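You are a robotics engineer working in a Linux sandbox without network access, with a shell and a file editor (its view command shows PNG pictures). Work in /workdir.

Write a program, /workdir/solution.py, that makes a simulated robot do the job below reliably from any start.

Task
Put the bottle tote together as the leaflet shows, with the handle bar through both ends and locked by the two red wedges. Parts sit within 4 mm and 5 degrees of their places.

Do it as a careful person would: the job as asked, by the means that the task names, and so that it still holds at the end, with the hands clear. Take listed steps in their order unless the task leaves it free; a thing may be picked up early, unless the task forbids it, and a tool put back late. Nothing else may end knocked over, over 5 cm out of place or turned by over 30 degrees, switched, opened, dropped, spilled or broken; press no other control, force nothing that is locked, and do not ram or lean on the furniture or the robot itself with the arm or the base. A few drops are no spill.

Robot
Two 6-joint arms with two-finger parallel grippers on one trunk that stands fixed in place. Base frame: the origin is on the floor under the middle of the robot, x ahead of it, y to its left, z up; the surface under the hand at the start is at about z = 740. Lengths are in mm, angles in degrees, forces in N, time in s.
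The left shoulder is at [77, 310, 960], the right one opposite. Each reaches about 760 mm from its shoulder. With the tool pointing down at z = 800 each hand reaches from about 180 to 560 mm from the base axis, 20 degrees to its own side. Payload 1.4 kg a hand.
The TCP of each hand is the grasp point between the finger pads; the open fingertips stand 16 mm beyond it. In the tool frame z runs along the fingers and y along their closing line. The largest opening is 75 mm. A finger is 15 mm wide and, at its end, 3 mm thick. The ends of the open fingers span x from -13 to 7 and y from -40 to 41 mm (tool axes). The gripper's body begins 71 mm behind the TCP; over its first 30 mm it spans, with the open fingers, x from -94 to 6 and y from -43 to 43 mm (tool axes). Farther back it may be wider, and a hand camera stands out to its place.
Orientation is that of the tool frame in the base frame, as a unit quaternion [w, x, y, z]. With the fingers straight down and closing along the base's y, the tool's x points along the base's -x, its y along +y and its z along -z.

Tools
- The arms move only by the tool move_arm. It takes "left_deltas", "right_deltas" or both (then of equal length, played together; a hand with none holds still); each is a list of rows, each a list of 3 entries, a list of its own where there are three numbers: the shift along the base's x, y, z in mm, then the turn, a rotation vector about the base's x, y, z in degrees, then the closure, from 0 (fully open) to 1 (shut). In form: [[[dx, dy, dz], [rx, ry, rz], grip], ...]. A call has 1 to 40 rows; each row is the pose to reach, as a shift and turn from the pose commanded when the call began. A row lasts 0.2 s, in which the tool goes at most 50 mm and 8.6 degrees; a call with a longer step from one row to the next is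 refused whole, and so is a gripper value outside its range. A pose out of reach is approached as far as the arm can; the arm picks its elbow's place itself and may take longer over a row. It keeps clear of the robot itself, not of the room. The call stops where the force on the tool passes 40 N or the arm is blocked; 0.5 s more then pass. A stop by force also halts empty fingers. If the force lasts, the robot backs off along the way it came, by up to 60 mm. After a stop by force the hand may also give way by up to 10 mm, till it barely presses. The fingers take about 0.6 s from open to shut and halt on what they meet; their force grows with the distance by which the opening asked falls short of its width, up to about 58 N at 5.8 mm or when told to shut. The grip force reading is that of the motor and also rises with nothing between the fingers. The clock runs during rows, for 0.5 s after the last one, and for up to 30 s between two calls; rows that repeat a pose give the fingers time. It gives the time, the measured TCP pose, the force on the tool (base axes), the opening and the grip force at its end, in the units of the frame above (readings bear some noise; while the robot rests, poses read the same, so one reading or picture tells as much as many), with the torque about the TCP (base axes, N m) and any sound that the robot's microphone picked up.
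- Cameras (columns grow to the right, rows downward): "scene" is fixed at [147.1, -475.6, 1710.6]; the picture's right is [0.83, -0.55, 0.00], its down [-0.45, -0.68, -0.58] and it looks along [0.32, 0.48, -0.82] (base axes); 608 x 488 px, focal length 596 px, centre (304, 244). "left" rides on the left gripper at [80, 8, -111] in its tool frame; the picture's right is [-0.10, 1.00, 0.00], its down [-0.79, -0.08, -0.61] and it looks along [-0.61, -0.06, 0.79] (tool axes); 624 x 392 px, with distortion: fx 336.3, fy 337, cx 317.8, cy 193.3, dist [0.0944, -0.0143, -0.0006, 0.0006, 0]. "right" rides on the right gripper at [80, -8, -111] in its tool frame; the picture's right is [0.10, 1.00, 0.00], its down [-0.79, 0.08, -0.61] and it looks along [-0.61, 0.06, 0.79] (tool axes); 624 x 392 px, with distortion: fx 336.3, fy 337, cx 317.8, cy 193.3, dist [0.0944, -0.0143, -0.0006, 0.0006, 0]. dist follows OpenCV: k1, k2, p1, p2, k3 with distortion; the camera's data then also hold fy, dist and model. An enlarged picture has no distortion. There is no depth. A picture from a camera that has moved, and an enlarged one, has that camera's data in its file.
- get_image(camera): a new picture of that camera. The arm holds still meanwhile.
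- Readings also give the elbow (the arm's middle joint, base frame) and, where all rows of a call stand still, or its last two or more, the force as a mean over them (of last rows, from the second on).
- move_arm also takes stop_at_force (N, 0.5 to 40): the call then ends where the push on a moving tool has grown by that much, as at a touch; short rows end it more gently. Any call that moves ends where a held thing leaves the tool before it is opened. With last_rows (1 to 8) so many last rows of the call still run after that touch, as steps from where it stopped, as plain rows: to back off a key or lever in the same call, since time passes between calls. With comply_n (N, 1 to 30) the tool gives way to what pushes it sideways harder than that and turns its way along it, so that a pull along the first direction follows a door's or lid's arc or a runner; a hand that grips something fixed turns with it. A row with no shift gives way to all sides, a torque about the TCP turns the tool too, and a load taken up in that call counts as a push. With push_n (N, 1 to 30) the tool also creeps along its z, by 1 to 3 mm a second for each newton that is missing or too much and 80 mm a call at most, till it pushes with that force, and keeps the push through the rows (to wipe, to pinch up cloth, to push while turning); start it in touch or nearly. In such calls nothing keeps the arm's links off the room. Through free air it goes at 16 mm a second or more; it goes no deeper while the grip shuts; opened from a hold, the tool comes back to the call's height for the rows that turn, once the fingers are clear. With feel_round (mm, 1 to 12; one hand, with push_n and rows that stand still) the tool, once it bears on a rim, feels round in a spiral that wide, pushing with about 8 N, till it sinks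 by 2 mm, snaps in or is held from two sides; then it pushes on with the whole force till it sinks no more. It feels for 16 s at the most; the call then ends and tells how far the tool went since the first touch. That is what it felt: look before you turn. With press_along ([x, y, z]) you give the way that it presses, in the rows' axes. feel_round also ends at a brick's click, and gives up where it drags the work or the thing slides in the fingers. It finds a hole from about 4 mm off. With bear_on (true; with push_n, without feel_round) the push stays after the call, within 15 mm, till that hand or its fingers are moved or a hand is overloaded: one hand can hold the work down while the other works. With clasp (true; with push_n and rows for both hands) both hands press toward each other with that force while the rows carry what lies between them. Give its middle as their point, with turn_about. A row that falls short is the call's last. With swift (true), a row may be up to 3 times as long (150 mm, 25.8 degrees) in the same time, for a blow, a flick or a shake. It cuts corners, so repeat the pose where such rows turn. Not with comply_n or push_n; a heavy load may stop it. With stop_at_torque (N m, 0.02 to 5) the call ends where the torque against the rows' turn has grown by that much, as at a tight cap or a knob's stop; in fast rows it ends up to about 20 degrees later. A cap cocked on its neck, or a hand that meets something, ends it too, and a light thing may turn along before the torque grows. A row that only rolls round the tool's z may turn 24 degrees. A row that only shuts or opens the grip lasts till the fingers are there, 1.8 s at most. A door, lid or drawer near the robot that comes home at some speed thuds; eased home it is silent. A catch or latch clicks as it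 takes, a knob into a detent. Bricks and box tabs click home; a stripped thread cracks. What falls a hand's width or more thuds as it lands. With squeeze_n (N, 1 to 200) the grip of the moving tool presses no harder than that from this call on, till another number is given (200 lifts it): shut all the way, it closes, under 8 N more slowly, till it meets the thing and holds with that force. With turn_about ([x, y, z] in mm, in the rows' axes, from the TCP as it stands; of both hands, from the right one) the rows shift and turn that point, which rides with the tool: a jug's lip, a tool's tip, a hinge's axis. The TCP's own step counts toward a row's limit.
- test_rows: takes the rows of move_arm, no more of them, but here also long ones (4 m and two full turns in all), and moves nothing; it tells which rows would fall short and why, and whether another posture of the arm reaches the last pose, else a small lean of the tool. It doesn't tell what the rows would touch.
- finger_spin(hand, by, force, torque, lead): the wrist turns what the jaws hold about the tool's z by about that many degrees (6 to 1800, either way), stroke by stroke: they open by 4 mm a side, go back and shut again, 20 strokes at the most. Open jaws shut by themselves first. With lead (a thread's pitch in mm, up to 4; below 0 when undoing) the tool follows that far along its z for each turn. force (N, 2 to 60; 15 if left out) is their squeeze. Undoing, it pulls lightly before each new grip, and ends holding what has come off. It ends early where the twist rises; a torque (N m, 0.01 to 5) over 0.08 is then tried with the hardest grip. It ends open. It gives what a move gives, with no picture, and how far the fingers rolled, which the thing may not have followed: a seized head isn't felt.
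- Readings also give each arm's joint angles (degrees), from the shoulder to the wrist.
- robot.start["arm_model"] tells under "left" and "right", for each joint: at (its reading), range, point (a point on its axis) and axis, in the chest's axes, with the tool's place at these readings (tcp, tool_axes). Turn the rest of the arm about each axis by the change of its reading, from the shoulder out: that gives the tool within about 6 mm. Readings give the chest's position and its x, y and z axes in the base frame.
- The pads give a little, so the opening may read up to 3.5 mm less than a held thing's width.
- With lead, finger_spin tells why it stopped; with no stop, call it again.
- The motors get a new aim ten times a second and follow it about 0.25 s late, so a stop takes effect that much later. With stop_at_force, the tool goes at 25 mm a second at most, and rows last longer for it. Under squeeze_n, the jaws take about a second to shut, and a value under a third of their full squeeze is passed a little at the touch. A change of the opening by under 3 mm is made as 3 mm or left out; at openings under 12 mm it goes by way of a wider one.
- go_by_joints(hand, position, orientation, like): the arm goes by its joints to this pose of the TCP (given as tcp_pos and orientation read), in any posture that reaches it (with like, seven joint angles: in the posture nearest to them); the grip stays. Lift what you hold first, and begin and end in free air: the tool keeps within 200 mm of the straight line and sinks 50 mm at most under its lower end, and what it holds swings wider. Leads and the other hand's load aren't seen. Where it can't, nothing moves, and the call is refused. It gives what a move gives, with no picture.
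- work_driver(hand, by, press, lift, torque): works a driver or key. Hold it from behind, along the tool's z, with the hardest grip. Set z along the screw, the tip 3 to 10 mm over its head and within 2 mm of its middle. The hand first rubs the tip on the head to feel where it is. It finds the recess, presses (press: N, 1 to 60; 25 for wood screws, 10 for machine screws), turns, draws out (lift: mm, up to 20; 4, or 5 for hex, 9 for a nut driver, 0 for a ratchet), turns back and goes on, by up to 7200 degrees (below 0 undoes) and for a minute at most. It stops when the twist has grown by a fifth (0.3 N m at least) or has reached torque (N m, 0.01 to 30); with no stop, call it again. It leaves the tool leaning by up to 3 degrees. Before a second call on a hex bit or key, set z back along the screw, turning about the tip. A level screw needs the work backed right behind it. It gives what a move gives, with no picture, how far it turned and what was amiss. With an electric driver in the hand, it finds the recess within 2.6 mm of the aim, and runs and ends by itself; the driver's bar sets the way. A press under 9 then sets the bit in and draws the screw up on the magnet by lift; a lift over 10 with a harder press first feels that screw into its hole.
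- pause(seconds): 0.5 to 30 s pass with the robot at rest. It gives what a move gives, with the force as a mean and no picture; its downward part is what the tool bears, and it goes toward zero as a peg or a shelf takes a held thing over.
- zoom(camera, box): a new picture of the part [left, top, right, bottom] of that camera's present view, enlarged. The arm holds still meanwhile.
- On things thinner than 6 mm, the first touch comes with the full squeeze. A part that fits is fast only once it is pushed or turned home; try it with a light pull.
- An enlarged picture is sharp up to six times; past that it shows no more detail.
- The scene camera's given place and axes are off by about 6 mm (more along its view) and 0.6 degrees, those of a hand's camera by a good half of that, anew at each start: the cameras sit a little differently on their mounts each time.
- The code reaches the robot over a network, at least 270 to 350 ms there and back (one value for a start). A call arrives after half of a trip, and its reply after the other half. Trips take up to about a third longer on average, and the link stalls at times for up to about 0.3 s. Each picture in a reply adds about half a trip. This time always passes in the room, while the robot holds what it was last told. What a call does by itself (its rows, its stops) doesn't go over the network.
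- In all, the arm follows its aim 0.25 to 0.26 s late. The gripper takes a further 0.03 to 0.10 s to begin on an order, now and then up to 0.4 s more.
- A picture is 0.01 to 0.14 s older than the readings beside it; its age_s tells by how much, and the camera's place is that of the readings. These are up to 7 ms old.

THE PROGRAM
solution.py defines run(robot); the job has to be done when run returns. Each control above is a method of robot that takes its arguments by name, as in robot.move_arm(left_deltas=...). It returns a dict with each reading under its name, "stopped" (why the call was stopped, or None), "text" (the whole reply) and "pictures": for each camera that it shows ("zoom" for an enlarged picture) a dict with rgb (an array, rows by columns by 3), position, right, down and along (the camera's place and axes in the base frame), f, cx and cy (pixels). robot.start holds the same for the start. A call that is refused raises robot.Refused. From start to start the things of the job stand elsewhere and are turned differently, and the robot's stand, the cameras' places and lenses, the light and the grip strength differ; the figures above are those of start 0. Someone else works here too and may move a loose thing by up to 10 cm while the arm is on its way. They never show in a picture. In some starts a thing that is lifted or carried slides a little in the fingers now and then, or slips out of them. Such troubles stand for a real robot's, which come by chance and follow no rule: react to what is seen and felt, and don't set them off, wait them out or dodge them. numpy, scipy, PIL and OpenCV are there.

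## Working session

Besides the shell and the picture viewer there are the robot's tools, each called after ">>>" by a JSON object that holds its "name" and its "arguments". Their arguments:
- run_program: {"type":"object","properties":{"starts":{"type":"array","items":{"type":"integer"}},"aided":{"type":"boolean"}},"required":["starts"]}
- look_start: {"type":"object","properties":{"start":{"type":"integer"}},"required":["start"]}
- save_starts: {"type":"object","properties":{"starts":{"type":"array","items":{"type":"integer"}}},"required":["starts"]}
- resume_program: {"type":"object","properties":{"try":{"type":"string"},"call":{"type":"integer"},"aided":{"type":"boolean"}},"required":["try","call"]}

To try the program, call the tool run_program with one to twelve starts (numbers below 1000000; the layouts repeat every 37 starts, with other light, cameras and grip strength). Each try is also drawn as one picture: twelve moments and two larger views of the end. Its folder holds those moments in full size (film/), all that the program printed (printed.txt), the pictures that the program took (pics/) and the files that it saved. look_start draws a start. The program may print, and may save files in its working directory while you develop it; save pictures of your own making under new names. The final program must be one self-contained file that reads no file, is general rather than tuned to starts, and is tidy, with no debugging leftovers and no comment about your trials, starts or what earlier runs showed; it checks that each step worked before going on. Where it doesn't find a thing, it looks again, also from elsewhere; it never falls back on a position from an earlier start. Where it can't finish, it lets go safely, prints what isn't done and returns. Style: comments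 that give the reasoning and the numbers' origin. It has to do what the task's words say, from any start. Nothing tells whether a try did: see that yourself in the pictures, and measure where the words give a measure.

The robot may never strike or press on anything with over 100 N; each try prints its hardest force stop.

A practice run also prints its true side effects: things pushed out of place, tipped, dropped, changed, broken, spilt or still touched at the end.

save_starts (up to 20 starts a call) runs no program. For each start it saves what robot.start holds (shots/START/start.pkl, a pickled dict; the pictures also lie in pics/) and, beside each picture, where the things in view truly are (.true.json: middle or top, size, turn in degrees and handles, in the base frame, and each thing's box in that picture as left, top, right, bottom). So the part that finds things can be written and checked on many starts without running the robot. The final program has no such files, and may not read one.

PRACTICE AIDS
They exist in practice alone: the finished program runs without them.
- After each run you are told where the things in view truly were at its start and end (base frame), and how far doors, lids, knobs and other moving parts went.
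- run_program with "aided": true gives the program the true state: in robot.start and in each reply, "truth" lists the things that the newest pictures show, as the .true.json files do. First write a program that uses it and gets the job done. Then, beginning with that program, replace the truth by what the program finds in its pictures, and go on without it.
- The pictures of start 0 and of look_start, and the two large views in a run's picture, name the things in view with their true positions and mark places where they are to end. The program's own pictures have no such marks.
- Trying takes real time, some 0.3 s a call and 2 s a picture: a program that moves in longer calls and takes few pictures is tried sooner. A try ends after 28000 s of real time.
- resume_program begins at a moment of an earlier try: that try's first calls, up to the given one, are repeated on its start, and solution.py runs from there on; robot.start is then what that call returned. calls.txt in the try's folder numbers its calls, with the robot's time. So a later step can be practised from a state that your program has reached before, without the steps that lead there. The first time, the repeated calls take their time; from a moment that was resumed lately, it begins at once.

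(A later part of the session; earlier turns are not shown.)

View /workdir/runs/002_start0/pics/001_zoom.png

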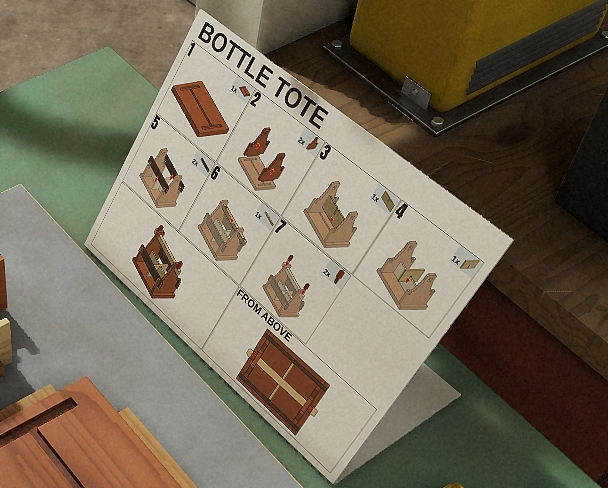

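View /workdir/runs/002_start0/pics/002_zoom.png

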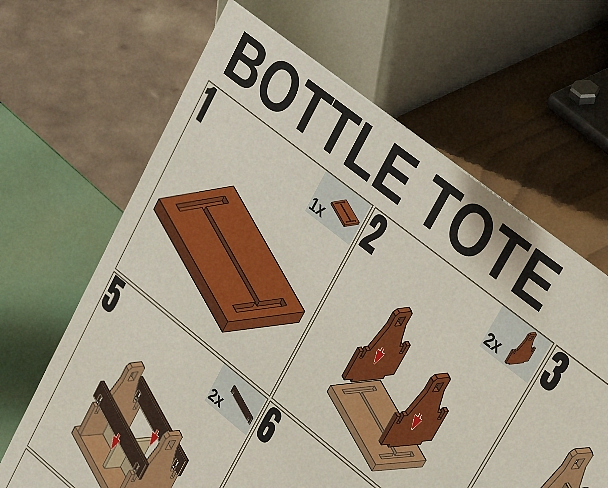

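View /workdir/runs/002_start0/pics/003_zoom.png

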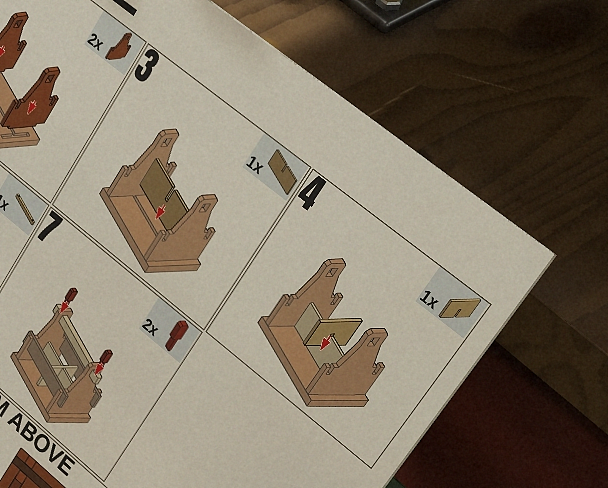

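View /workdir/runs/002_start0/pics/004_zoom.png

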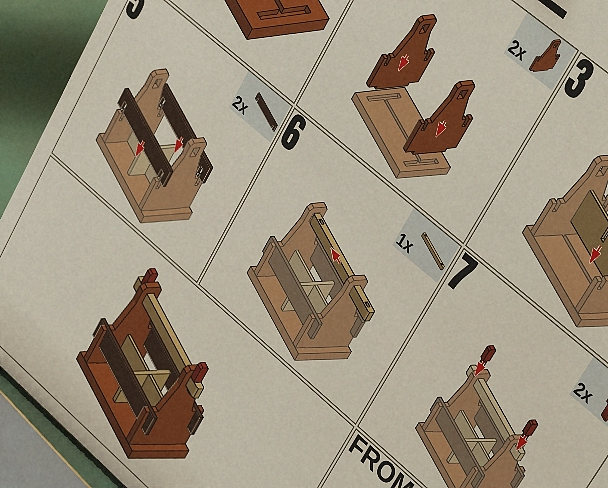

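View /workdir/runs/002_start0/pics/005_zoom.png

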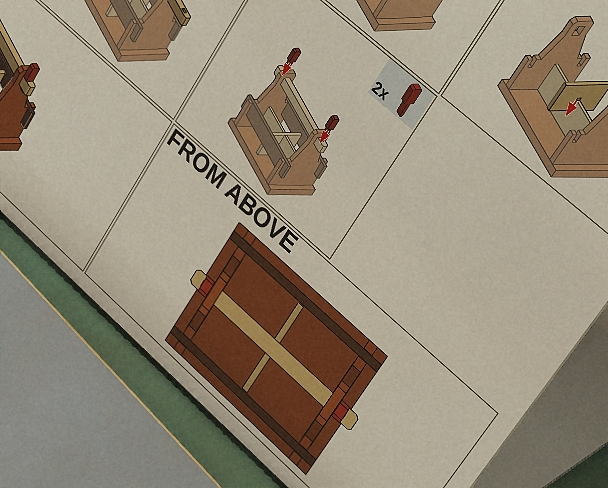

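View /workdir/runs/002_start0/pics/006_zoom.png

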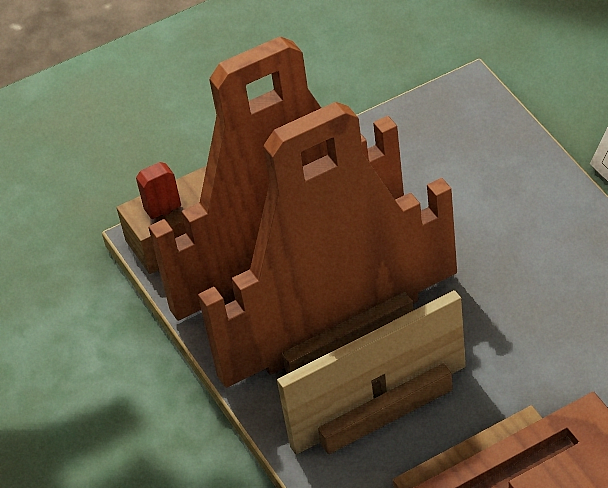

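View /workdir/runs/002_start0/pics/007_zoom.png

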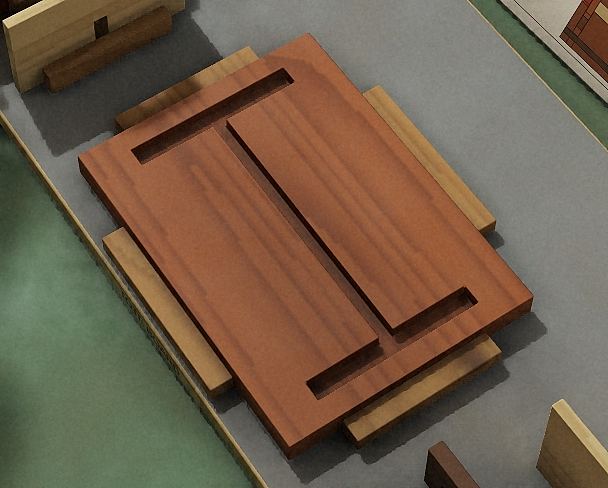

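View /workdir/runs/002_start0/pics/008_zoom.png

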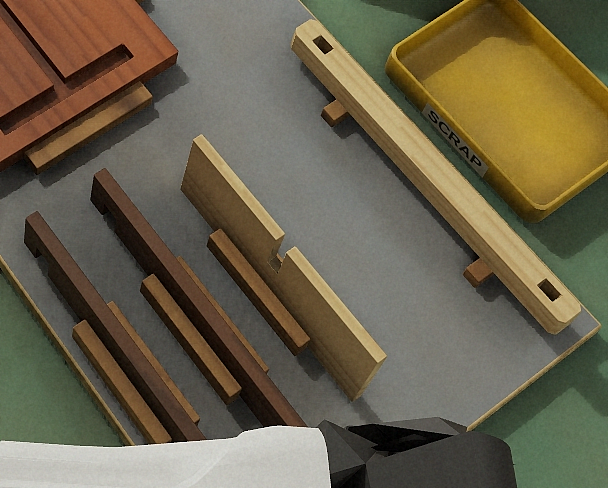

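View /workdir/runs/002_start0/film.png

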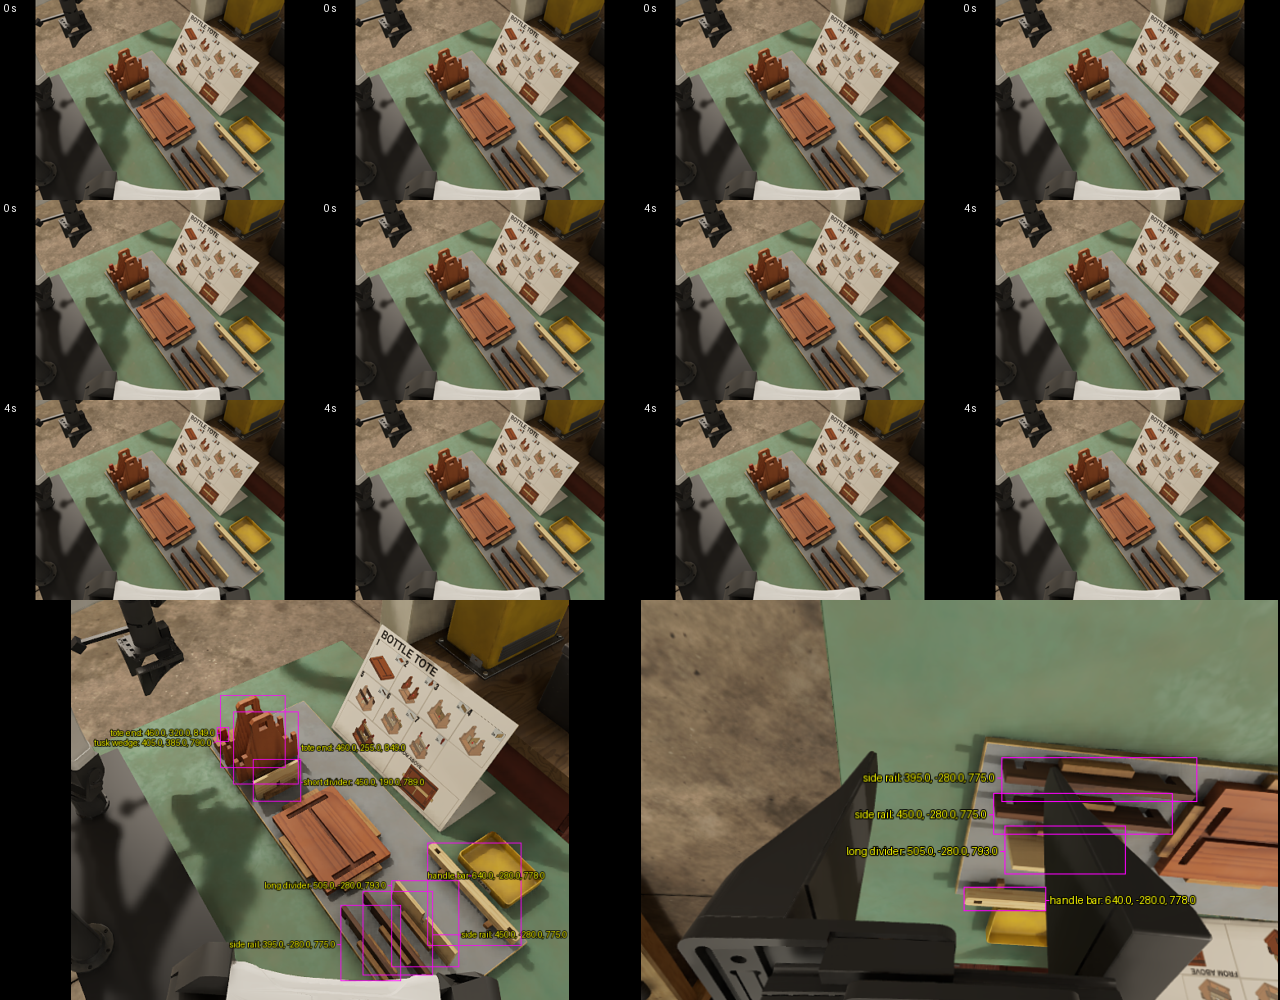

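```bash
cd /workdir; cat > /tmp/a.py <<'EOF'
import json,pickle,numpy as np
from PIL import Image
for s in range(20):
    d=pickle.load(open(f'shots/{s}/start.pkl','rb'))
    th={}
    for c in ('scene','left','right'):
        for t in json.load(open(f'shots/{s}/pics/000_{c}.true.json'))['things']:
            th[(t['name'],tuple(t['centre']))]=t
    p=d['pictures']['scene']
    print(s,d['left_tcp_pos'],d['right_tcp_pos'],d['chest position'],np.round(p['position']),p['along'],p['f'],p['rgb'].shape, d['pictures']['left']['f'])
    for k,t in th.items(): print('    ',t['name'],t['centre'],t['size'],t['yaw'],t['foot_top_z'])
ims=[Image.open(f'shots/{s}/pics/000_scene.png') for s in range(20)]
for k in range(0,20,6):
    M=Image.new('RGB',(608*3,488*2))
    for i,im in enumerate(ims[k:k+6]): M.paste(im,(608*(i%3),488*(i//3)))
    M.save(f'/tmp/m{k//6}.png')
print(d['pictures']['left'].keys(), d['pictures']['scene'].keys())
EOF
python3 /tmp/a.py
```

```text
0 [270.2, 456.3, 997.4] [255.0, -473.5, 1012.7] [-0.1, -0.1, 960.1] [ 147. -476. 1711.] [ 0.3197  0.4818 -0.8159] 596.0 (488, 608, 3) 336.3
     tote end [460.0, 320.0, 849.0] [170.0, 12.0, 187.0] 0.0 [755.0, 942.0]
     tote end [460.0, 255.0, 849.0] [170.0, 12.0, 187.0] 0.0 [755.0, 942.0]
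     long divider [505.0, -280.0, 793.0] [174.0, 8.0, 76.0] -90.0 [755.0, 831.0]
     short divider [450.0, 190.0, 789.0] [123.0, 8.0, 68.0] 0.0 [755.0, 823.0]
     side rail [395.0, -280.0, 775.0] [230.0, 10.0, 40.0] -90.0 [755.0, 795.0]
     side rail [450.0, -280.0, 775.0] [230.0, 10.0, 40.0] -90.0 [755.0, 795.0]
     handle bar [640.0, -280.0, 778.0] [256.0, 20.0, 22.0] -90.0 [767.0, 789.0]
     tusk wedge [405.0, 385.0, 790.0] [22.0, 12.0, 64.0] 0.0 [758.0, 822.0]
     tusk wedge [475.0, 385.0, 790.0] [22.0, 12.0, 64.0] 0.0 [758.0, 822.0]
1 [302.8, 139.0, 974.8] [311.0, -119.7, 974.4] [0.2, -0.1, 960.1] [ 254.  790. 1368.] [ 0.245  -0.7879 -0.565 ] 564.0 (488, 608, 3) 336.3
     tote end [460.0, 320.0, 849.0] [170.0, 12.0, 187.0] 0.0 [755.0, 942.0]
     tote end [460.0, 255.0, 849.0] [170.0, 12.0, 187.0] 0.0 [755.0, 942.0]
     long divider [505.0, -280.0, 793.0] [174.0, 8.0, 76.0] -90.0 [755.0, 831.0]
     short divider [450.0, 190.0, 789.0] [123.0, 8.0, 68.0] 0.0 [755.0, 823.0]
     side rail [337.0, -307.0, 745.0] [230.0, 10.0, 40.0] 92.0 [740.0, 750.0]
     side rail [450.0, -280.0, 775.0] [230.0, 10.0, 40.0] -90.0 [755.0, 795.0]
     handle bar [640.0, -280.0, 778.0] [256.0, 20.0, 22.0] -90.0 [767.0, 789.0]
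     tusk wedge [405.0, 385.0, 790.0] [22.0, 12.0, 64.0] 0.0 [758.0, 822.0]
     tusk wedge [475.0, 385.0, 790.0] [22.0, 12.0, 64.0] 0.0 [758.0, 822.0]
     tote floor [475.0, 0.0, 764.0] [230.0, 170.0, 18.0] -90.0 [755.0, 773.0]
     tote board [520.0, 0.0, 764.0] [840.0, 300.0, 48.0] -90.0 [740.0, 788.0]
2 [253.8, 470.1, 996.2] [269.1, -457.1, 973.0] [-0.1, -0.1, 959.9] [-212. -774. 2295.] [ 0.3613  0.4438 -0.8201] 670.4 (488, 608, 3) 336.3
     tote end [460.0, 370.0, 849.0] [170.0, 12.0, 187.0] 0.0 [755.0, 942.0]
     tote end [460.0, 305.0, 849.0] [170.0, 12.0, 187.0] 0.0 [755.0, 942.0]
     long divider [505.0, -230.0, 793.0] [174.0, 8.0, 76.0] -90.0 [755.0, 831.0]
     short divider [450.0, 240.0, 789.0] [123.0, 8.0, 68.0] 0.0 [755.0, 823.0]
     side rail [339.0, -296.0, 755.0] [230.0, 10.0, 40.0] 115.0 [740.0, 770.0]
     side rail [450.0, -230.0, 775.0] [230.0, 10.0, 40.0] -90.0 [755.0, 795.0]
     handle bar [640.0, -230.0, 778.0] [256.0, 20.0, 22.0] -90.0 [767.0, 789.0]
     tusk wedge [405.0, 435.0, 790.0] [22.0, 12.0, 64.0] 0.0 [758.0, 822.0]
     tusk wedge [475.0, 435.0, 790.0] [22.0, 12.0, 64.0] 0.0 [758.0, 822.0]
3 [252.9, 473.0, 973.2] [270.4, -453.9, 973.4] [-0.1, 0.1, 959.9] [ 182.  888. 1869.] [ 0.2333 -0.6134 -0.7545] 670.4 (488, 608, 3) 336.3
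     tote end [510.0, 370.0, 849.0] [170.0, 12.0, 187.0] 0.0 [755.0, 942.0]
     tote end [510.0, 305.0, 849.0] [170.0, 12.0, 187.0] 0.0 [755.0, 942.0]
     long divider [555.0, -230.0, 793.0] [174.0, 8.0, 76.0] -90.0 [755.0, 831.0]
     short divider [500.0, 240.0, 789.0] [123.0, 8.0, 68.0] 0.0 [755.0, 823.0]
     side rail [445.0, -230.0, 775.0] [230.0, 10.0, 40.0] -90.0 [755.0, 795.0]
     side rail [621.0, -221.0, 775.0] [230.0, 10.0, 40.0] -91.0 [755.0, 795.0]
     handle bar [690.0, -230.0, 778.0] [256.0, 20.0, 22.0] -90.0 [767.0, 789.0]
     tusk wedge [455.0, 435.0, 790.0] [22.0, 12.0, 64.0] 0.0 [758.0, 822.0]
     tusk wedge [525.0, 435.0, 790.0] [22.0, 12.0, 64.0] 0.0 [758.0, 822.0]
4 [269.4, 454.2, 972.6] [254.8, -472.9, 999.9] [0.0, -0.1, 959.9] [ 268.  704. 1545.] [ 0.1965 -0.6818 -0.7046] 541.6 (488, 608, 3) 336.3
     tote end [460.0, 320.0, 849.0] [170.0, 12.0, 187.0] 0.0 [755.0, 942.0]
     tote end [460.0, 255.0, 849.0] [170.0, 12.0, 187.0] 0.0 [755.0, 942.0]
     long divider [505.0, -280.0, 793.0] [174.0, 8.0, 76.0] -90.0 [755.0, 831.0]
     short divider [450.0, 190.0, 789.0] [123.0, 8.0, 68.0] 0.0 [755.0, 823.0]
     side rail [395.0, -280.0, 775.0] [230.0, 10.0, 40.0] -90.0 [755.0, 795.0]
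     side rail [566.0, -301.0, 775.0] [230.0, 10.0, 40.0] 110.0 [755.0, 795.0]
     handle bar [640.0, -280.0, 778.0] [256.0, 20.0, 22.0] -90.0 [767.0, 789.0]
     tusk wedge [405.0, 385.0, 790.0] [22.0, 12.0, 64.0] 0.0 [758.0, 822.0]
     tusk wedge [475.0, 385.0, 790.0] [22.0, 12.0, 64.0] 0.0 [758.0, 822.0]
5 [267.7, 455.0, 973.8] [256.0, -472.2, 973.4] [0.1, 0.1, 959.9] [ 294. -647. 1631.] [ 0.2204  0.6147 -0.7573] 523.7 (488, 608, 3) 336.3
     tote end [510.0, 320.0, 849.0] [170.0, 12.0, 187.0] 0.0 [755.0, 942.0]
     tote end [510.0, 255.0, 849.0] [170.0, 12.0, 187.0] 0.0 [755.0, 942.0]
     long divider [555.0, -280.0, 793.0] [174.0, 8.0, 76.0] -90.0 [755.0, 831.0]
     short divider [500.0, 190.0, 789.0] [123.0, 8.0, 68.0] 0.0 [755.0, 823.0]
     side rail [445.0, -280.0, 775.0] [230.0, 10.0, 40.0] -90.0 [755.0, 795.0]
     side rail [500.0, -280.0, 775.0] [230.0, 10.0, 40.0] -90.0 [755.0, 795.0]
     handle bar [690.0, -280.0, 778.0] [256.0, 20.0, 22.0] -90.0 [767.0, 789.0]
     tusk wedge [455.0, 385.0, 790.0] [22.0, 12.0, 64.0] 0.0 [758.0, 822.0]
     tusk wedge [525.0, 385.0, 790.0] [22.0, 12.0, 64.0] 0.0 [758.0, 822.0]
6 [267.9, 452.6, 1012.8] [307.1, -127.5, 974.9] [-0.0, 0.1, 959.9] [ 228.  -53. 1878.] [ 0.2336  0.1302 -0.9636] 522.9 (488, 608, 3) 336.3
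     tote end [460.0, 320.0, 849.0] [170.0, 12.0, 187.0] 0.0 [755.0, 942.0]
     tote end [460.0, 255.0, 849.0] [170.0, 12.0, 187.0] 0.0 [755.0, 942.0]
     long divider [505.0, -280.0, 793.0] [174.0, 8.0, 76.0] -90.0 [755.0, 831.0]
     short divider [450.0, 190.0, 789.0] [123.0, 8.0, 68.0] 0.0 [755.0, 823.0]
     side rail [395.0, -280.0, 775.0] [230.0, 10.0, 40.0] -90.0 [755.0, 795.0]
     side rail [573.0, -263.0, 775.0] [230.0, 10.0, 40.0] 104.0 [755.0, 795.0]
     handle bar [640.0, -280.0, 778.0] [256.0, 20.0, 22.0] -90.0 [767.0, 789.0]
     tusk wedge [405.0, 385.0, 790.0] [22.0, 12.0, 64.0] 0.0 [758.0, 822.0]
     tusk wedge [475.0, 385.0, 790.0] [22.0, 12.0, 64.0] 0.0 [758.0, 822.0]
     tote floor [475.0, 0.0, 764.0] [230.0, 170.0, 18.0] -90.0 [755.0, 773.0]
     tote board [520.0, 0.0, 764.0] [840.0, 300.0, 48.0] -90.0 [740.0, 788.0]
7 [270.2, 455.6, 973.8] [255.3, -472.4, 999.2] [0.0, -0.1, 960.0] [ 191.  -38. 1854.] [ 0.2127  0.0474 -0.976 ] 468.9 (488, 608, 3) 336.3
     tote end [460.0, 320.0, 849.0] [170.0, 12.0, 187.0] 0.0 [755.0, 942.0]
     tote end [460.0, 255.0, 849.0] [170.0, 12.0, 187.0] 0.0 [755.0, 942.0]
     long divider [505.0, -280.0, 793.0] [174.0, 8.0, 76.0] -90.0 [755.0, 831.0]
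     short divider [450.0, 190.0, 789.0] [123.0, 8.0, 68.0] 0.0 [755.0, 823.0]
     side rail [395.0, -280.0, 775.0] [230.0, 10.0, 40.0] -90.0 [755.0, 795.0]
     side rail [450.0, -280.0, 775.0] [230.0, 10.0, 40.0] -90.0 [755.0, 795.0]
     handle bar [640.0, -280.0, 778.0] [256.0, 20.0, 22.0] -90.0 [767.0, 789.0]
     tusk wedge [405.0, 385.0, 790.0] [22.0, 12.0, 64.0] 0.0 [758.0, 822.0]
     tusk wedge [475.0, 385.0, 790.0] [22.0, 12.0, 64.0] 0.0 [758.0, 822.0]
8 [270.6, 449.5, 1005.5] [251.1, -475.5, 973.3] [-0.1, 0.1, 960.0] [ 110.   84. 1820.] [ 0.3222 -0.1243 -0.9385] 478.1 (488, 608, 3) 336.3
     tote end [460.0, 320.0, 849.0] [170.0, 12.0, 187.0] 0.0 [755.0, 942.0]
     tote end [460.0, 255.0, 849.0] [170.0, 12.0, 187.0] 0.0 [755.0, 942.0]
     long divider [505.0, -280.0, 793.0] [174.0, 8.0, 76.0] -90.0 [755.0, 831.0]
     short divider [450.0, 190.0, 789.0] [123.0, 8.0, 68.0] 0.0 [755.0, 823.0]
     side rail [572.0, -340.0, 775.0] [230.0, 10.0, 40.0] -105.0 [755.0, 795.0]
     side rail [450.0, -280.0, 775.0] [230.0, 10.0, 40.0] -90.0 [755.0, 795.0]
     handle bar [640.0, -280.0, 778.0] [256.0, 20.0, 22.0] -90.0 [767.0, 789.0]
     tusk wedge [405.0, 385.0, 790.0] [22.0, 12.0, 64.0] 0.0 [758.0, 822.0]
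     tusk wedge [475.0, 385.0, 790.0] [22.0, 12.0, 64.0] 0.0 [758.0, 822.0]
9 [269.7, 455.4, 974.7] [256.3, -472.9, 1030.1] [-0.1, 0.1, 960.0] [ 301.  708. 1577.] [ 0.1876 -0.667  -0.7211] 538.4 (488, 608, 3) 336.3
     tote end [510.0, 320.0, 849.0] [170.0, 12.0, 187.0] 0.0 [755.0, 942.0]
     tote end [510.0, 255.0, 849.0] [170.0, 12.0, 187.0] 0.0 [755.0, 942.0]
     long divider [555.0, -280.0, 793.0] [174.0, 8.0, 76.0] -90.0 [755.0, 831.0]
     short divider [500.0, 190.0, 789.0] [123.0, 8.0, 68.0] 0.0 [755.0, 823.0]
     side rail [445.0, -280.0, 775.0] [230.0, 10.0, 40.0] -90.0 [755.0, 795.0]
     side rail [633.0, -317.0, 775.0] [230.0, 10.0, 40.0] 104.0 [755.0, 795.0]
     handle bar [690.0, -280.0, 778.0] [256.0, 20.0, 22.0] -90.0 [767.0, 789.0]
     tusk wedge [455.0, 385.0, 790.0] [22.0, 12.0, 64.0] 0.0 [758.0, 822.0]
     tusk wedge [525.0, 385.0, 790.0] [22.0, 12.0, 64.0] 0.0 [758.0, 822.0]
10 [252.1, 474.1, 973.5] [271.4, -453.0, 974.0] [0.0, 0.0, 960.0] [  28. -429. 1674.] [ 0.3746  0.4201 -0.8266] 474.9 (488, 608, 3) 336.3
     tote end [460.0, 370.0, 849.0] [170.0, 12.0, 187.0] 0.0 [755.0, 942.0]
     tote end [460.0, 305.0, 849.0] [170.0, 12.0, 187.0] 0.0 [755.0, 942.0]
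     long divider [505.0, -230.0, 793.0] [174.0, 8.0, 76.0] -90.0 [755.0, 831.0]
     short divider [450.0, 240.0, 789.0] [123.0, 8.0, 68.0] 0.0 [755.0, 823.0]
     side rail [395.0, -230.0, 775.0] [230.0, 10.0, 40.0] -90.0 [755.0, 795.0]
     side rail [569.0, -223.0, 775.0] [230.0, 10.0, 40.0] 100.0 [755.0, 795.0]
     handle bar [640.0, -230.0, 778.0] [256.0, 20.0, 22.0] -90.0 [767.0, 789.0]
     tusk wedge [405.0, 435.0, 790.0] [22.0, 12.0, 64.0] 0.0 [758.0, 822.0]
     tusk wedge [475.0, 435.0, 790.0] [22.0, 12.0, 64.0] 0.0 [758.0, 822.0]
11 [264.9, 461.3, 973.8] [258.2, -464.5, 1027.2] [0.1, -0.2, 960.0] [ 232. -587. 1692.] [ 0.2241  0.5544 -0.8015] 528.6 (488, 608, 3) 336.3
     tote end [460.0, 320.0, 849.0] [170.0, 12.0, 187.0] 0.0 [755.0, 942.0]
     tote end [460.0, 255.0, 849.0] [170.0, 12.0, 187.0] 0.0 [755.0, 942.0]
     long divider [505.0, -280.0, 793.0] [174.0, 8.0, 76.0] -90.0 [755.0, 831.0]
     short divider [450.0, 190.0, 789.0] [123.0, 8.0, 68.0] 0.0 [755.0, 823.0]
     side rail [360.0, -183.0, 774.0] [230.0, 10.0, 40.0] 160.0 [740.0, 808.0]
     side rail [594.0, -339.0, 775.0] [230.0, 10.0, 40.0] 82.0 [755.0, 795.0]
     handle bar [640.0, -280.0, 778.0] [256.0, 20.0, 22.0] -90.0 [767.0, 789.0]
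     tusk wedge [405.0, 385.0, 790.0] [22.0, 12.0, 64.0] 0.0 [758.0, 822.0]
     tusk wedge [475.0, 385.0, 790.0] [22.0, 12.0, 64.0] 0.0 [758.0, 822.0]
12 [267.9, 454.2, 1014.7] [337.6, -204.6, 974.5] [-0.2, -0.0, 960.0] [-324. 1011. 2061.] [ 0.4264 -0.5954 -0.6809] 670.4 (488, 608, 3) 336.3
     tote end [460.0, 320.0, 849.0] [170.0, 12.0, 187.0] 0.0 [755.0, 942.0]
     tote end [460.0, 255.0, 849.0] [170.0, 12.0, 187.0] 0.0 [755.0, 942.0]
     long divider [505.0, -280.0, 793.0] [174.0, 8.0, 76.0] -90.0 [755.0, 831.0]
     short divider [450.0, 190.0, 789.0] [123.0, 8.0, 68.0] 0.0 [755.0, 823.0]
     side rail [395.0, -280.0, 775.0] [230.0, 10.0, 40.0] -90.0 [755.0, 795.0]
     side rail [567.0, -344.0, 775.0] [230.0, 10.0, 40.0] 88.0 [755.0, 795.0]
     handle bar [640.0, -280.0, 778.0] [256.0, 20.0, 22.0] -90.0 [767.0, 789.0]
     tusk wedge [405.0, 385.0, 790.0] [22.0, 12.0, 64.0] 0.0 [758.0, 822.0]
     tusk wedge [475.0, 385.0, 790.0] [22.0, 12.0, 64.0] 0.0 [758.0, 822.0]
     tote floor [475.0, 0.0, 764.0] [230.0, 170.0, 18.0] -90.0 [755.0, 773.0]
     tote board [520.0, 0.0, 764.0] [840.0, 300.0, 48.0] -90.0 [740.0, 788.0]
13 [235.1, 489.4, 1019.0] [269.5, -45.9, 974.5] [-0.1, -0.0, 960.0] [-149. -709. 2303.] [ 0.3381  0.4553 -0.8236] 670.4 (488, 608, 3) 336.3
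     tote end [460.0, 420.0, 849.0] [170.0, 12.0, 187.0] 0.0 [755.0, 942.0]
     tote end [460.0, 355.0, 849.0] [170.0, 12.0, 187.0] 0.0 [755.0, 942.0]
     long divider [505.0, -180.0, 793.0] [174.0, 8.0, 76.0] -90.0 [755.0, 831.0]
     short divider [450.0, 290.0, 789.0] [123.0, 8.0, 68.0] 0.0 [755.0, 823.0]
     side rail [395.0, -215.0, 775.0] [230.0, 10.0, 40.0] 90.0 [755.0, 795.0]
     side rail [450.0, -180.0, 775.0] [230.0, 10.0, 40.0] -90.0 [755.0, 795.0]
     handle bar [640.0, -180.0, 778.0] [256.0, 20.0, 22.0] -90.0 [767.0, 789.0]
     tusk wedge [405.0, 485.0, 790.0] [22.0, 12.0, 64.0] 0.0 [758.0, 822.0]
     tusk wedge [475.0, 485.0, 790.0] [22.0, 12.0, 64.0] 0.0 [758.0, 822.0]
     tote floor [475.0, 100.0, 764.0] [230.0, 170.0, 18.0] -90.0 [755.0, 773.0]
     tote board [520.0, 100.0, 764.0] [840.0, 300.0, 48.0] -90.0 [740.0, 788.0]
14 [255.3, 471.3, 973.6] [268.2, -455.6, 973.7] [0.1, 0.1, 960.1] [-318. -676. 1724.] [ 0.5536  0.5423 -0.632 ] 670.4 (488, 608, 3) 336.3
     tote end [460.0, 370.0, 849.0] [170.0, 12.0, 187.0] 0.0 [755.0, 942.0]
     tote end [460.0, 305.0, 849.0] [170.0, 12.0, 187.0] 0.0 [755.0, 942.0]
     long divider [505.0, -230.0, 793.0] [174.0, 8.0, 76.0] -90.0 [755.0, 831.0]
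     short divider [450.0, 240.0, 789.0] [123.0, 8.0, 68.0] 0.0 [755.0, 823.0]
     side rail [585.0, -271.0, 775.0] [230.0, 10.0, 40.0] 78.0 [755.0, 795.0]
     side rail [450.0, -230.0, 775.0] [230.0, 10.0, 40.0] -90.0 [755.0, 795.0]
     handle bar [640.0, -230.0, 778.0] [256.0, 20.0, 22.0] -90.0 [767.0, 789.0]
     tusk wedge [405.0, 435.0, 790.0] [22.0, 12.0, 64.0] 0.0 [758.0, 822.0]
     tusk wedge [475.0, 435.0, 790.0] [22.0, 12.0, 64.0] 0.0 [758.0, 822.0]
15 [259.7, 460.7, 1023.3] [262.0, -464.4, 973.1] [0.0, -0.1, 959.8] [ 184. -494. 1722.] [ 0.2793  0.4926 -0.8242] 576.7 (488, 608, 3) 336.3
     tote end [460.0, 320.0, 849.0] [170.0, 12.0, 187.0] 0.0 [755.0, 942.0]
     tote end [460.0, 255.0, 849.0] [170.0, 12.0, 187.0] 0.0 [755.0, 942.0]
     long divider [505.0, -280.0, 793.0] [174.0, 8.0, 76.0] -90.0 [755.0, 831.0]
     short divider [450.0, 190.0, 789.0] [123.0, 8.0, 68.0] 0.0 [755.0, 823.0]
     side rail [485.0, -148.0, 775.0] [230.0, 10.0, 40.0] -7.0 [755.0, 795.0]
     side rail [566.0, -305.0, 775.0] [230.0, 10.0, 40.0] 84.0 [755.0, 795.0]
     handle bar [640.0, -280.0, 778.0] [256.0, 20.0, 22.0] -90.0 [767.0, 789.0]
     tusk wedge [405.0, 385.0, 790.0] [22.0, 12.0, 64.0] 0.0 [758.0, 822.0]
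     tusk wedge [475.0, 385.0, 790.0] [22.0, 12.0, 64.0] 0.0 [758.0, 822.0]
16 [268.7, 450.3, 1002.0] [311.4, -118.0, 974.5] [-0.2, 0.1, 960.0] [ 219.  -86. 1873.] [ 0.2268  0.1493 -0.9624] 527.4 (488, 608, 3) 336.3
     tote end [460.0, 320.0, 849.0] [170.0, 12.0, 187.0] 0.0 [755.0, 942.0]
     tote end [460.0, 255.0, 849.0] [170.0, 12.0, 187.0] 0.0 [755.0, 942.0]
     long divider [505.0, -280.0, 793.0] [174.0, 8.0, 76.0] -90.0 [755.0, 831.0]
     short divider [450.0, 190.0, 789.0] [123.0, 8.0, 68.0] 0.0 [755.0, 823.0]
     side rail [395.0, -280.0, 775.0] [230.0, 10.0, 40.0] -90.0 [755.0, 795.0]
     side rail [450.0, -280.0, 775.0] [230.0, 10.0, 40.0] -90.0 [755.0, 795.0]
     handle bar [640.0, -280.0, 778.0] [256.0, 20.0, 22.0] -90.0 [767.0, 789.0]
     tusk wedge [405.0, 385.0, 790.0] [22.0, 12.0, 64.0] 0.0 [758.0, 822.0]
     tusk wedge [475.0, 385.0, 790.0] [22.0, 12.0, 64.0] 0.0 [758.0, 822.0]
     tote floor [475.0, 0.0, 764.0] [230.0, 170.0, 18.0] -90.0 [755.0, 773.0]
     tote board [520.0, 0.0, 764.0] [840.0, 300.0, 48.0] -90.0 [740.0, 788.0]
17 [270.8, 447.2, 1013.1] [251.0, -476.6, 974.2] [0.2, -0.2, 960.3] [ 256.  -33. 1860.] [ 0.1142  0.062  -0.9915] 487.7 (488, 608, 3) 336.3
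     tote end [460.0, 320.0, 849.0] [170.0, 12.0, 187.0] 0.0 [755.0, 942.0]
     tote end [460.0, 255.0, 849.0] [170.0, 12.0, 187.0] 0.0 [755.0, 942.0]
     long divider [505.0, -280.0, 793.0] [174.0, 8.0, 76.0] -90.0 [755.0, 831.0]
     short divider [450.0, 190.0, 789.0] [123.0, 8.0, 68.0] 0.0 [755.0, 823.0]
     side rail [425.0, -345.0, 775.0] [230.0, 10.0, 40.0] -90.0 [755.0, 795.0]
     side rail [450.0, -280.0, 775.0] [230.0, 10.0, 40.0] -90.0 [755.0, 795.0]
     handle bar [640.0, -280.0, 778.0] [256.0, 20.0, 22.0] -90.0 [767.0, 789.0]
     tusk wedge [405.0, 385.0, 790.0] [22.0, 12.0, 64.0] 0.0 [758.0, 822.0]
     tusk wedge [475.0, 385.0, 790.0] [22.0, 12.0, 64.0] 0.0 [758.0, 822.0]
18 [238.2, 487.2, 993.8] [269.1, -48.4, 1000.6] [-0.1, -0.1, 960.0] [ 122.  749. 1988.] [ 0.258  -0.4769 -0.8403] 655.8 (488, 608, 3) 336.3
     tote end [510.0, 420.0, 849.0] [170.0, 12.0, 187.0] 0.0 [755.0, 942.0]
     tote end [510.0, 355.0, 849.0] [170.0, 12.0, 187.0] 0.0 [755.0, 942.0]
     long divider [555.0, -180.0, 793.0] [174.0, 8.0, 76.0] -90.0 [755.0, 831.0]
     short divider [500.0, 290.0, 789.0] [123.0, 8.0, 68.0] 0.0 [755.0, 823.0]
     side rail [421.0, -216.0, 775.0] [230.0, 10.0, 40.0] 105.0 [755.0, 795.0]
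     side rail [500.0, -180.0, 775.0] [230.0, 10.0, 40.0] -90.0 [755.0, 795.0]
     handle bar [690.0, -180.0, 778.0] [256.0, 20.0, 22.0] -90.0 [767.0, 789.0]
     tusk wedge [455.0, 485.0, 790.0] [22.0, 12.0, 64.0] 0.0 [758.0, 822.0]
     tusk wedge [525.0, 485.0, 790.0] [22.0, 12.0, 64.0] 0.0 [758.0, 822.0]
     tote floor [525.0, 100.0, 764.0] [230.0, 170.0, 18.0] -90.0 [755.0, 773.0]
     tote board [570.0, 100.0, 764.0] [840.0, 300.0, 48.0] -90.0 [740.0, 788.0]
19 [252.8, 474.0, 975.0] [268.6, -452.4, 973.4] [-0.1, 0.0, 960.1] [ 260.  532. 1725.] [ 0.2025 -0.4746 -0.8566] 499.0 (488, 608, 3) 336.3
     tote end [510.0, 370.0, 849.0] [170.0, 12.0, 187.0] 0.0 [755.0, 942.0]
     tote end [510.0, 305.0, 849.0] [170.0, 12.0, 187.0] 0.0 [755.0, 942.0]
     long divider [555.0, -230.0, 793.0] [174.0, 8.0, 76.0] -90.0 [755.0, 831.0]
     short divider [500.0, 240.0, 789.0] [123.0, 8.0, 68.0] 0.0 [755.0, 823.0]
     side rail [445.0, -230.0, 775.0] [230.0, 10.0, 40.0] -90.0 [755.0, 795.0]
     side rail [607.0, -279.0, 775.0] [230.0, 10.0, 40.0] 97.0 [755.0, 795.0]
     handle bar [690.0, -230.0, 778.0] [256.0, 20.0, 22.0] -90.0 [767.0, 789.0]
     tusk wedge [455.0, 435.0, 790.0] [22.0, 12.0, 64.0] 0.0 [758.0, 822.0]
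     tusk wedge [525.0, 435.0, 790.0] [22.0, 12.0, 64.0] 0.0 [758.0, 822.0]
dict_keys(['position', 'right', 'down', 'along', 'f', 'cx', 'cy', 'fy', 'dist', 'model', 'age_s', 'rgb']) dict_keys(['position', 'right', 'down', 'along', 'f', 'cx', 'cy', 'age_s', 'rgb'])
```

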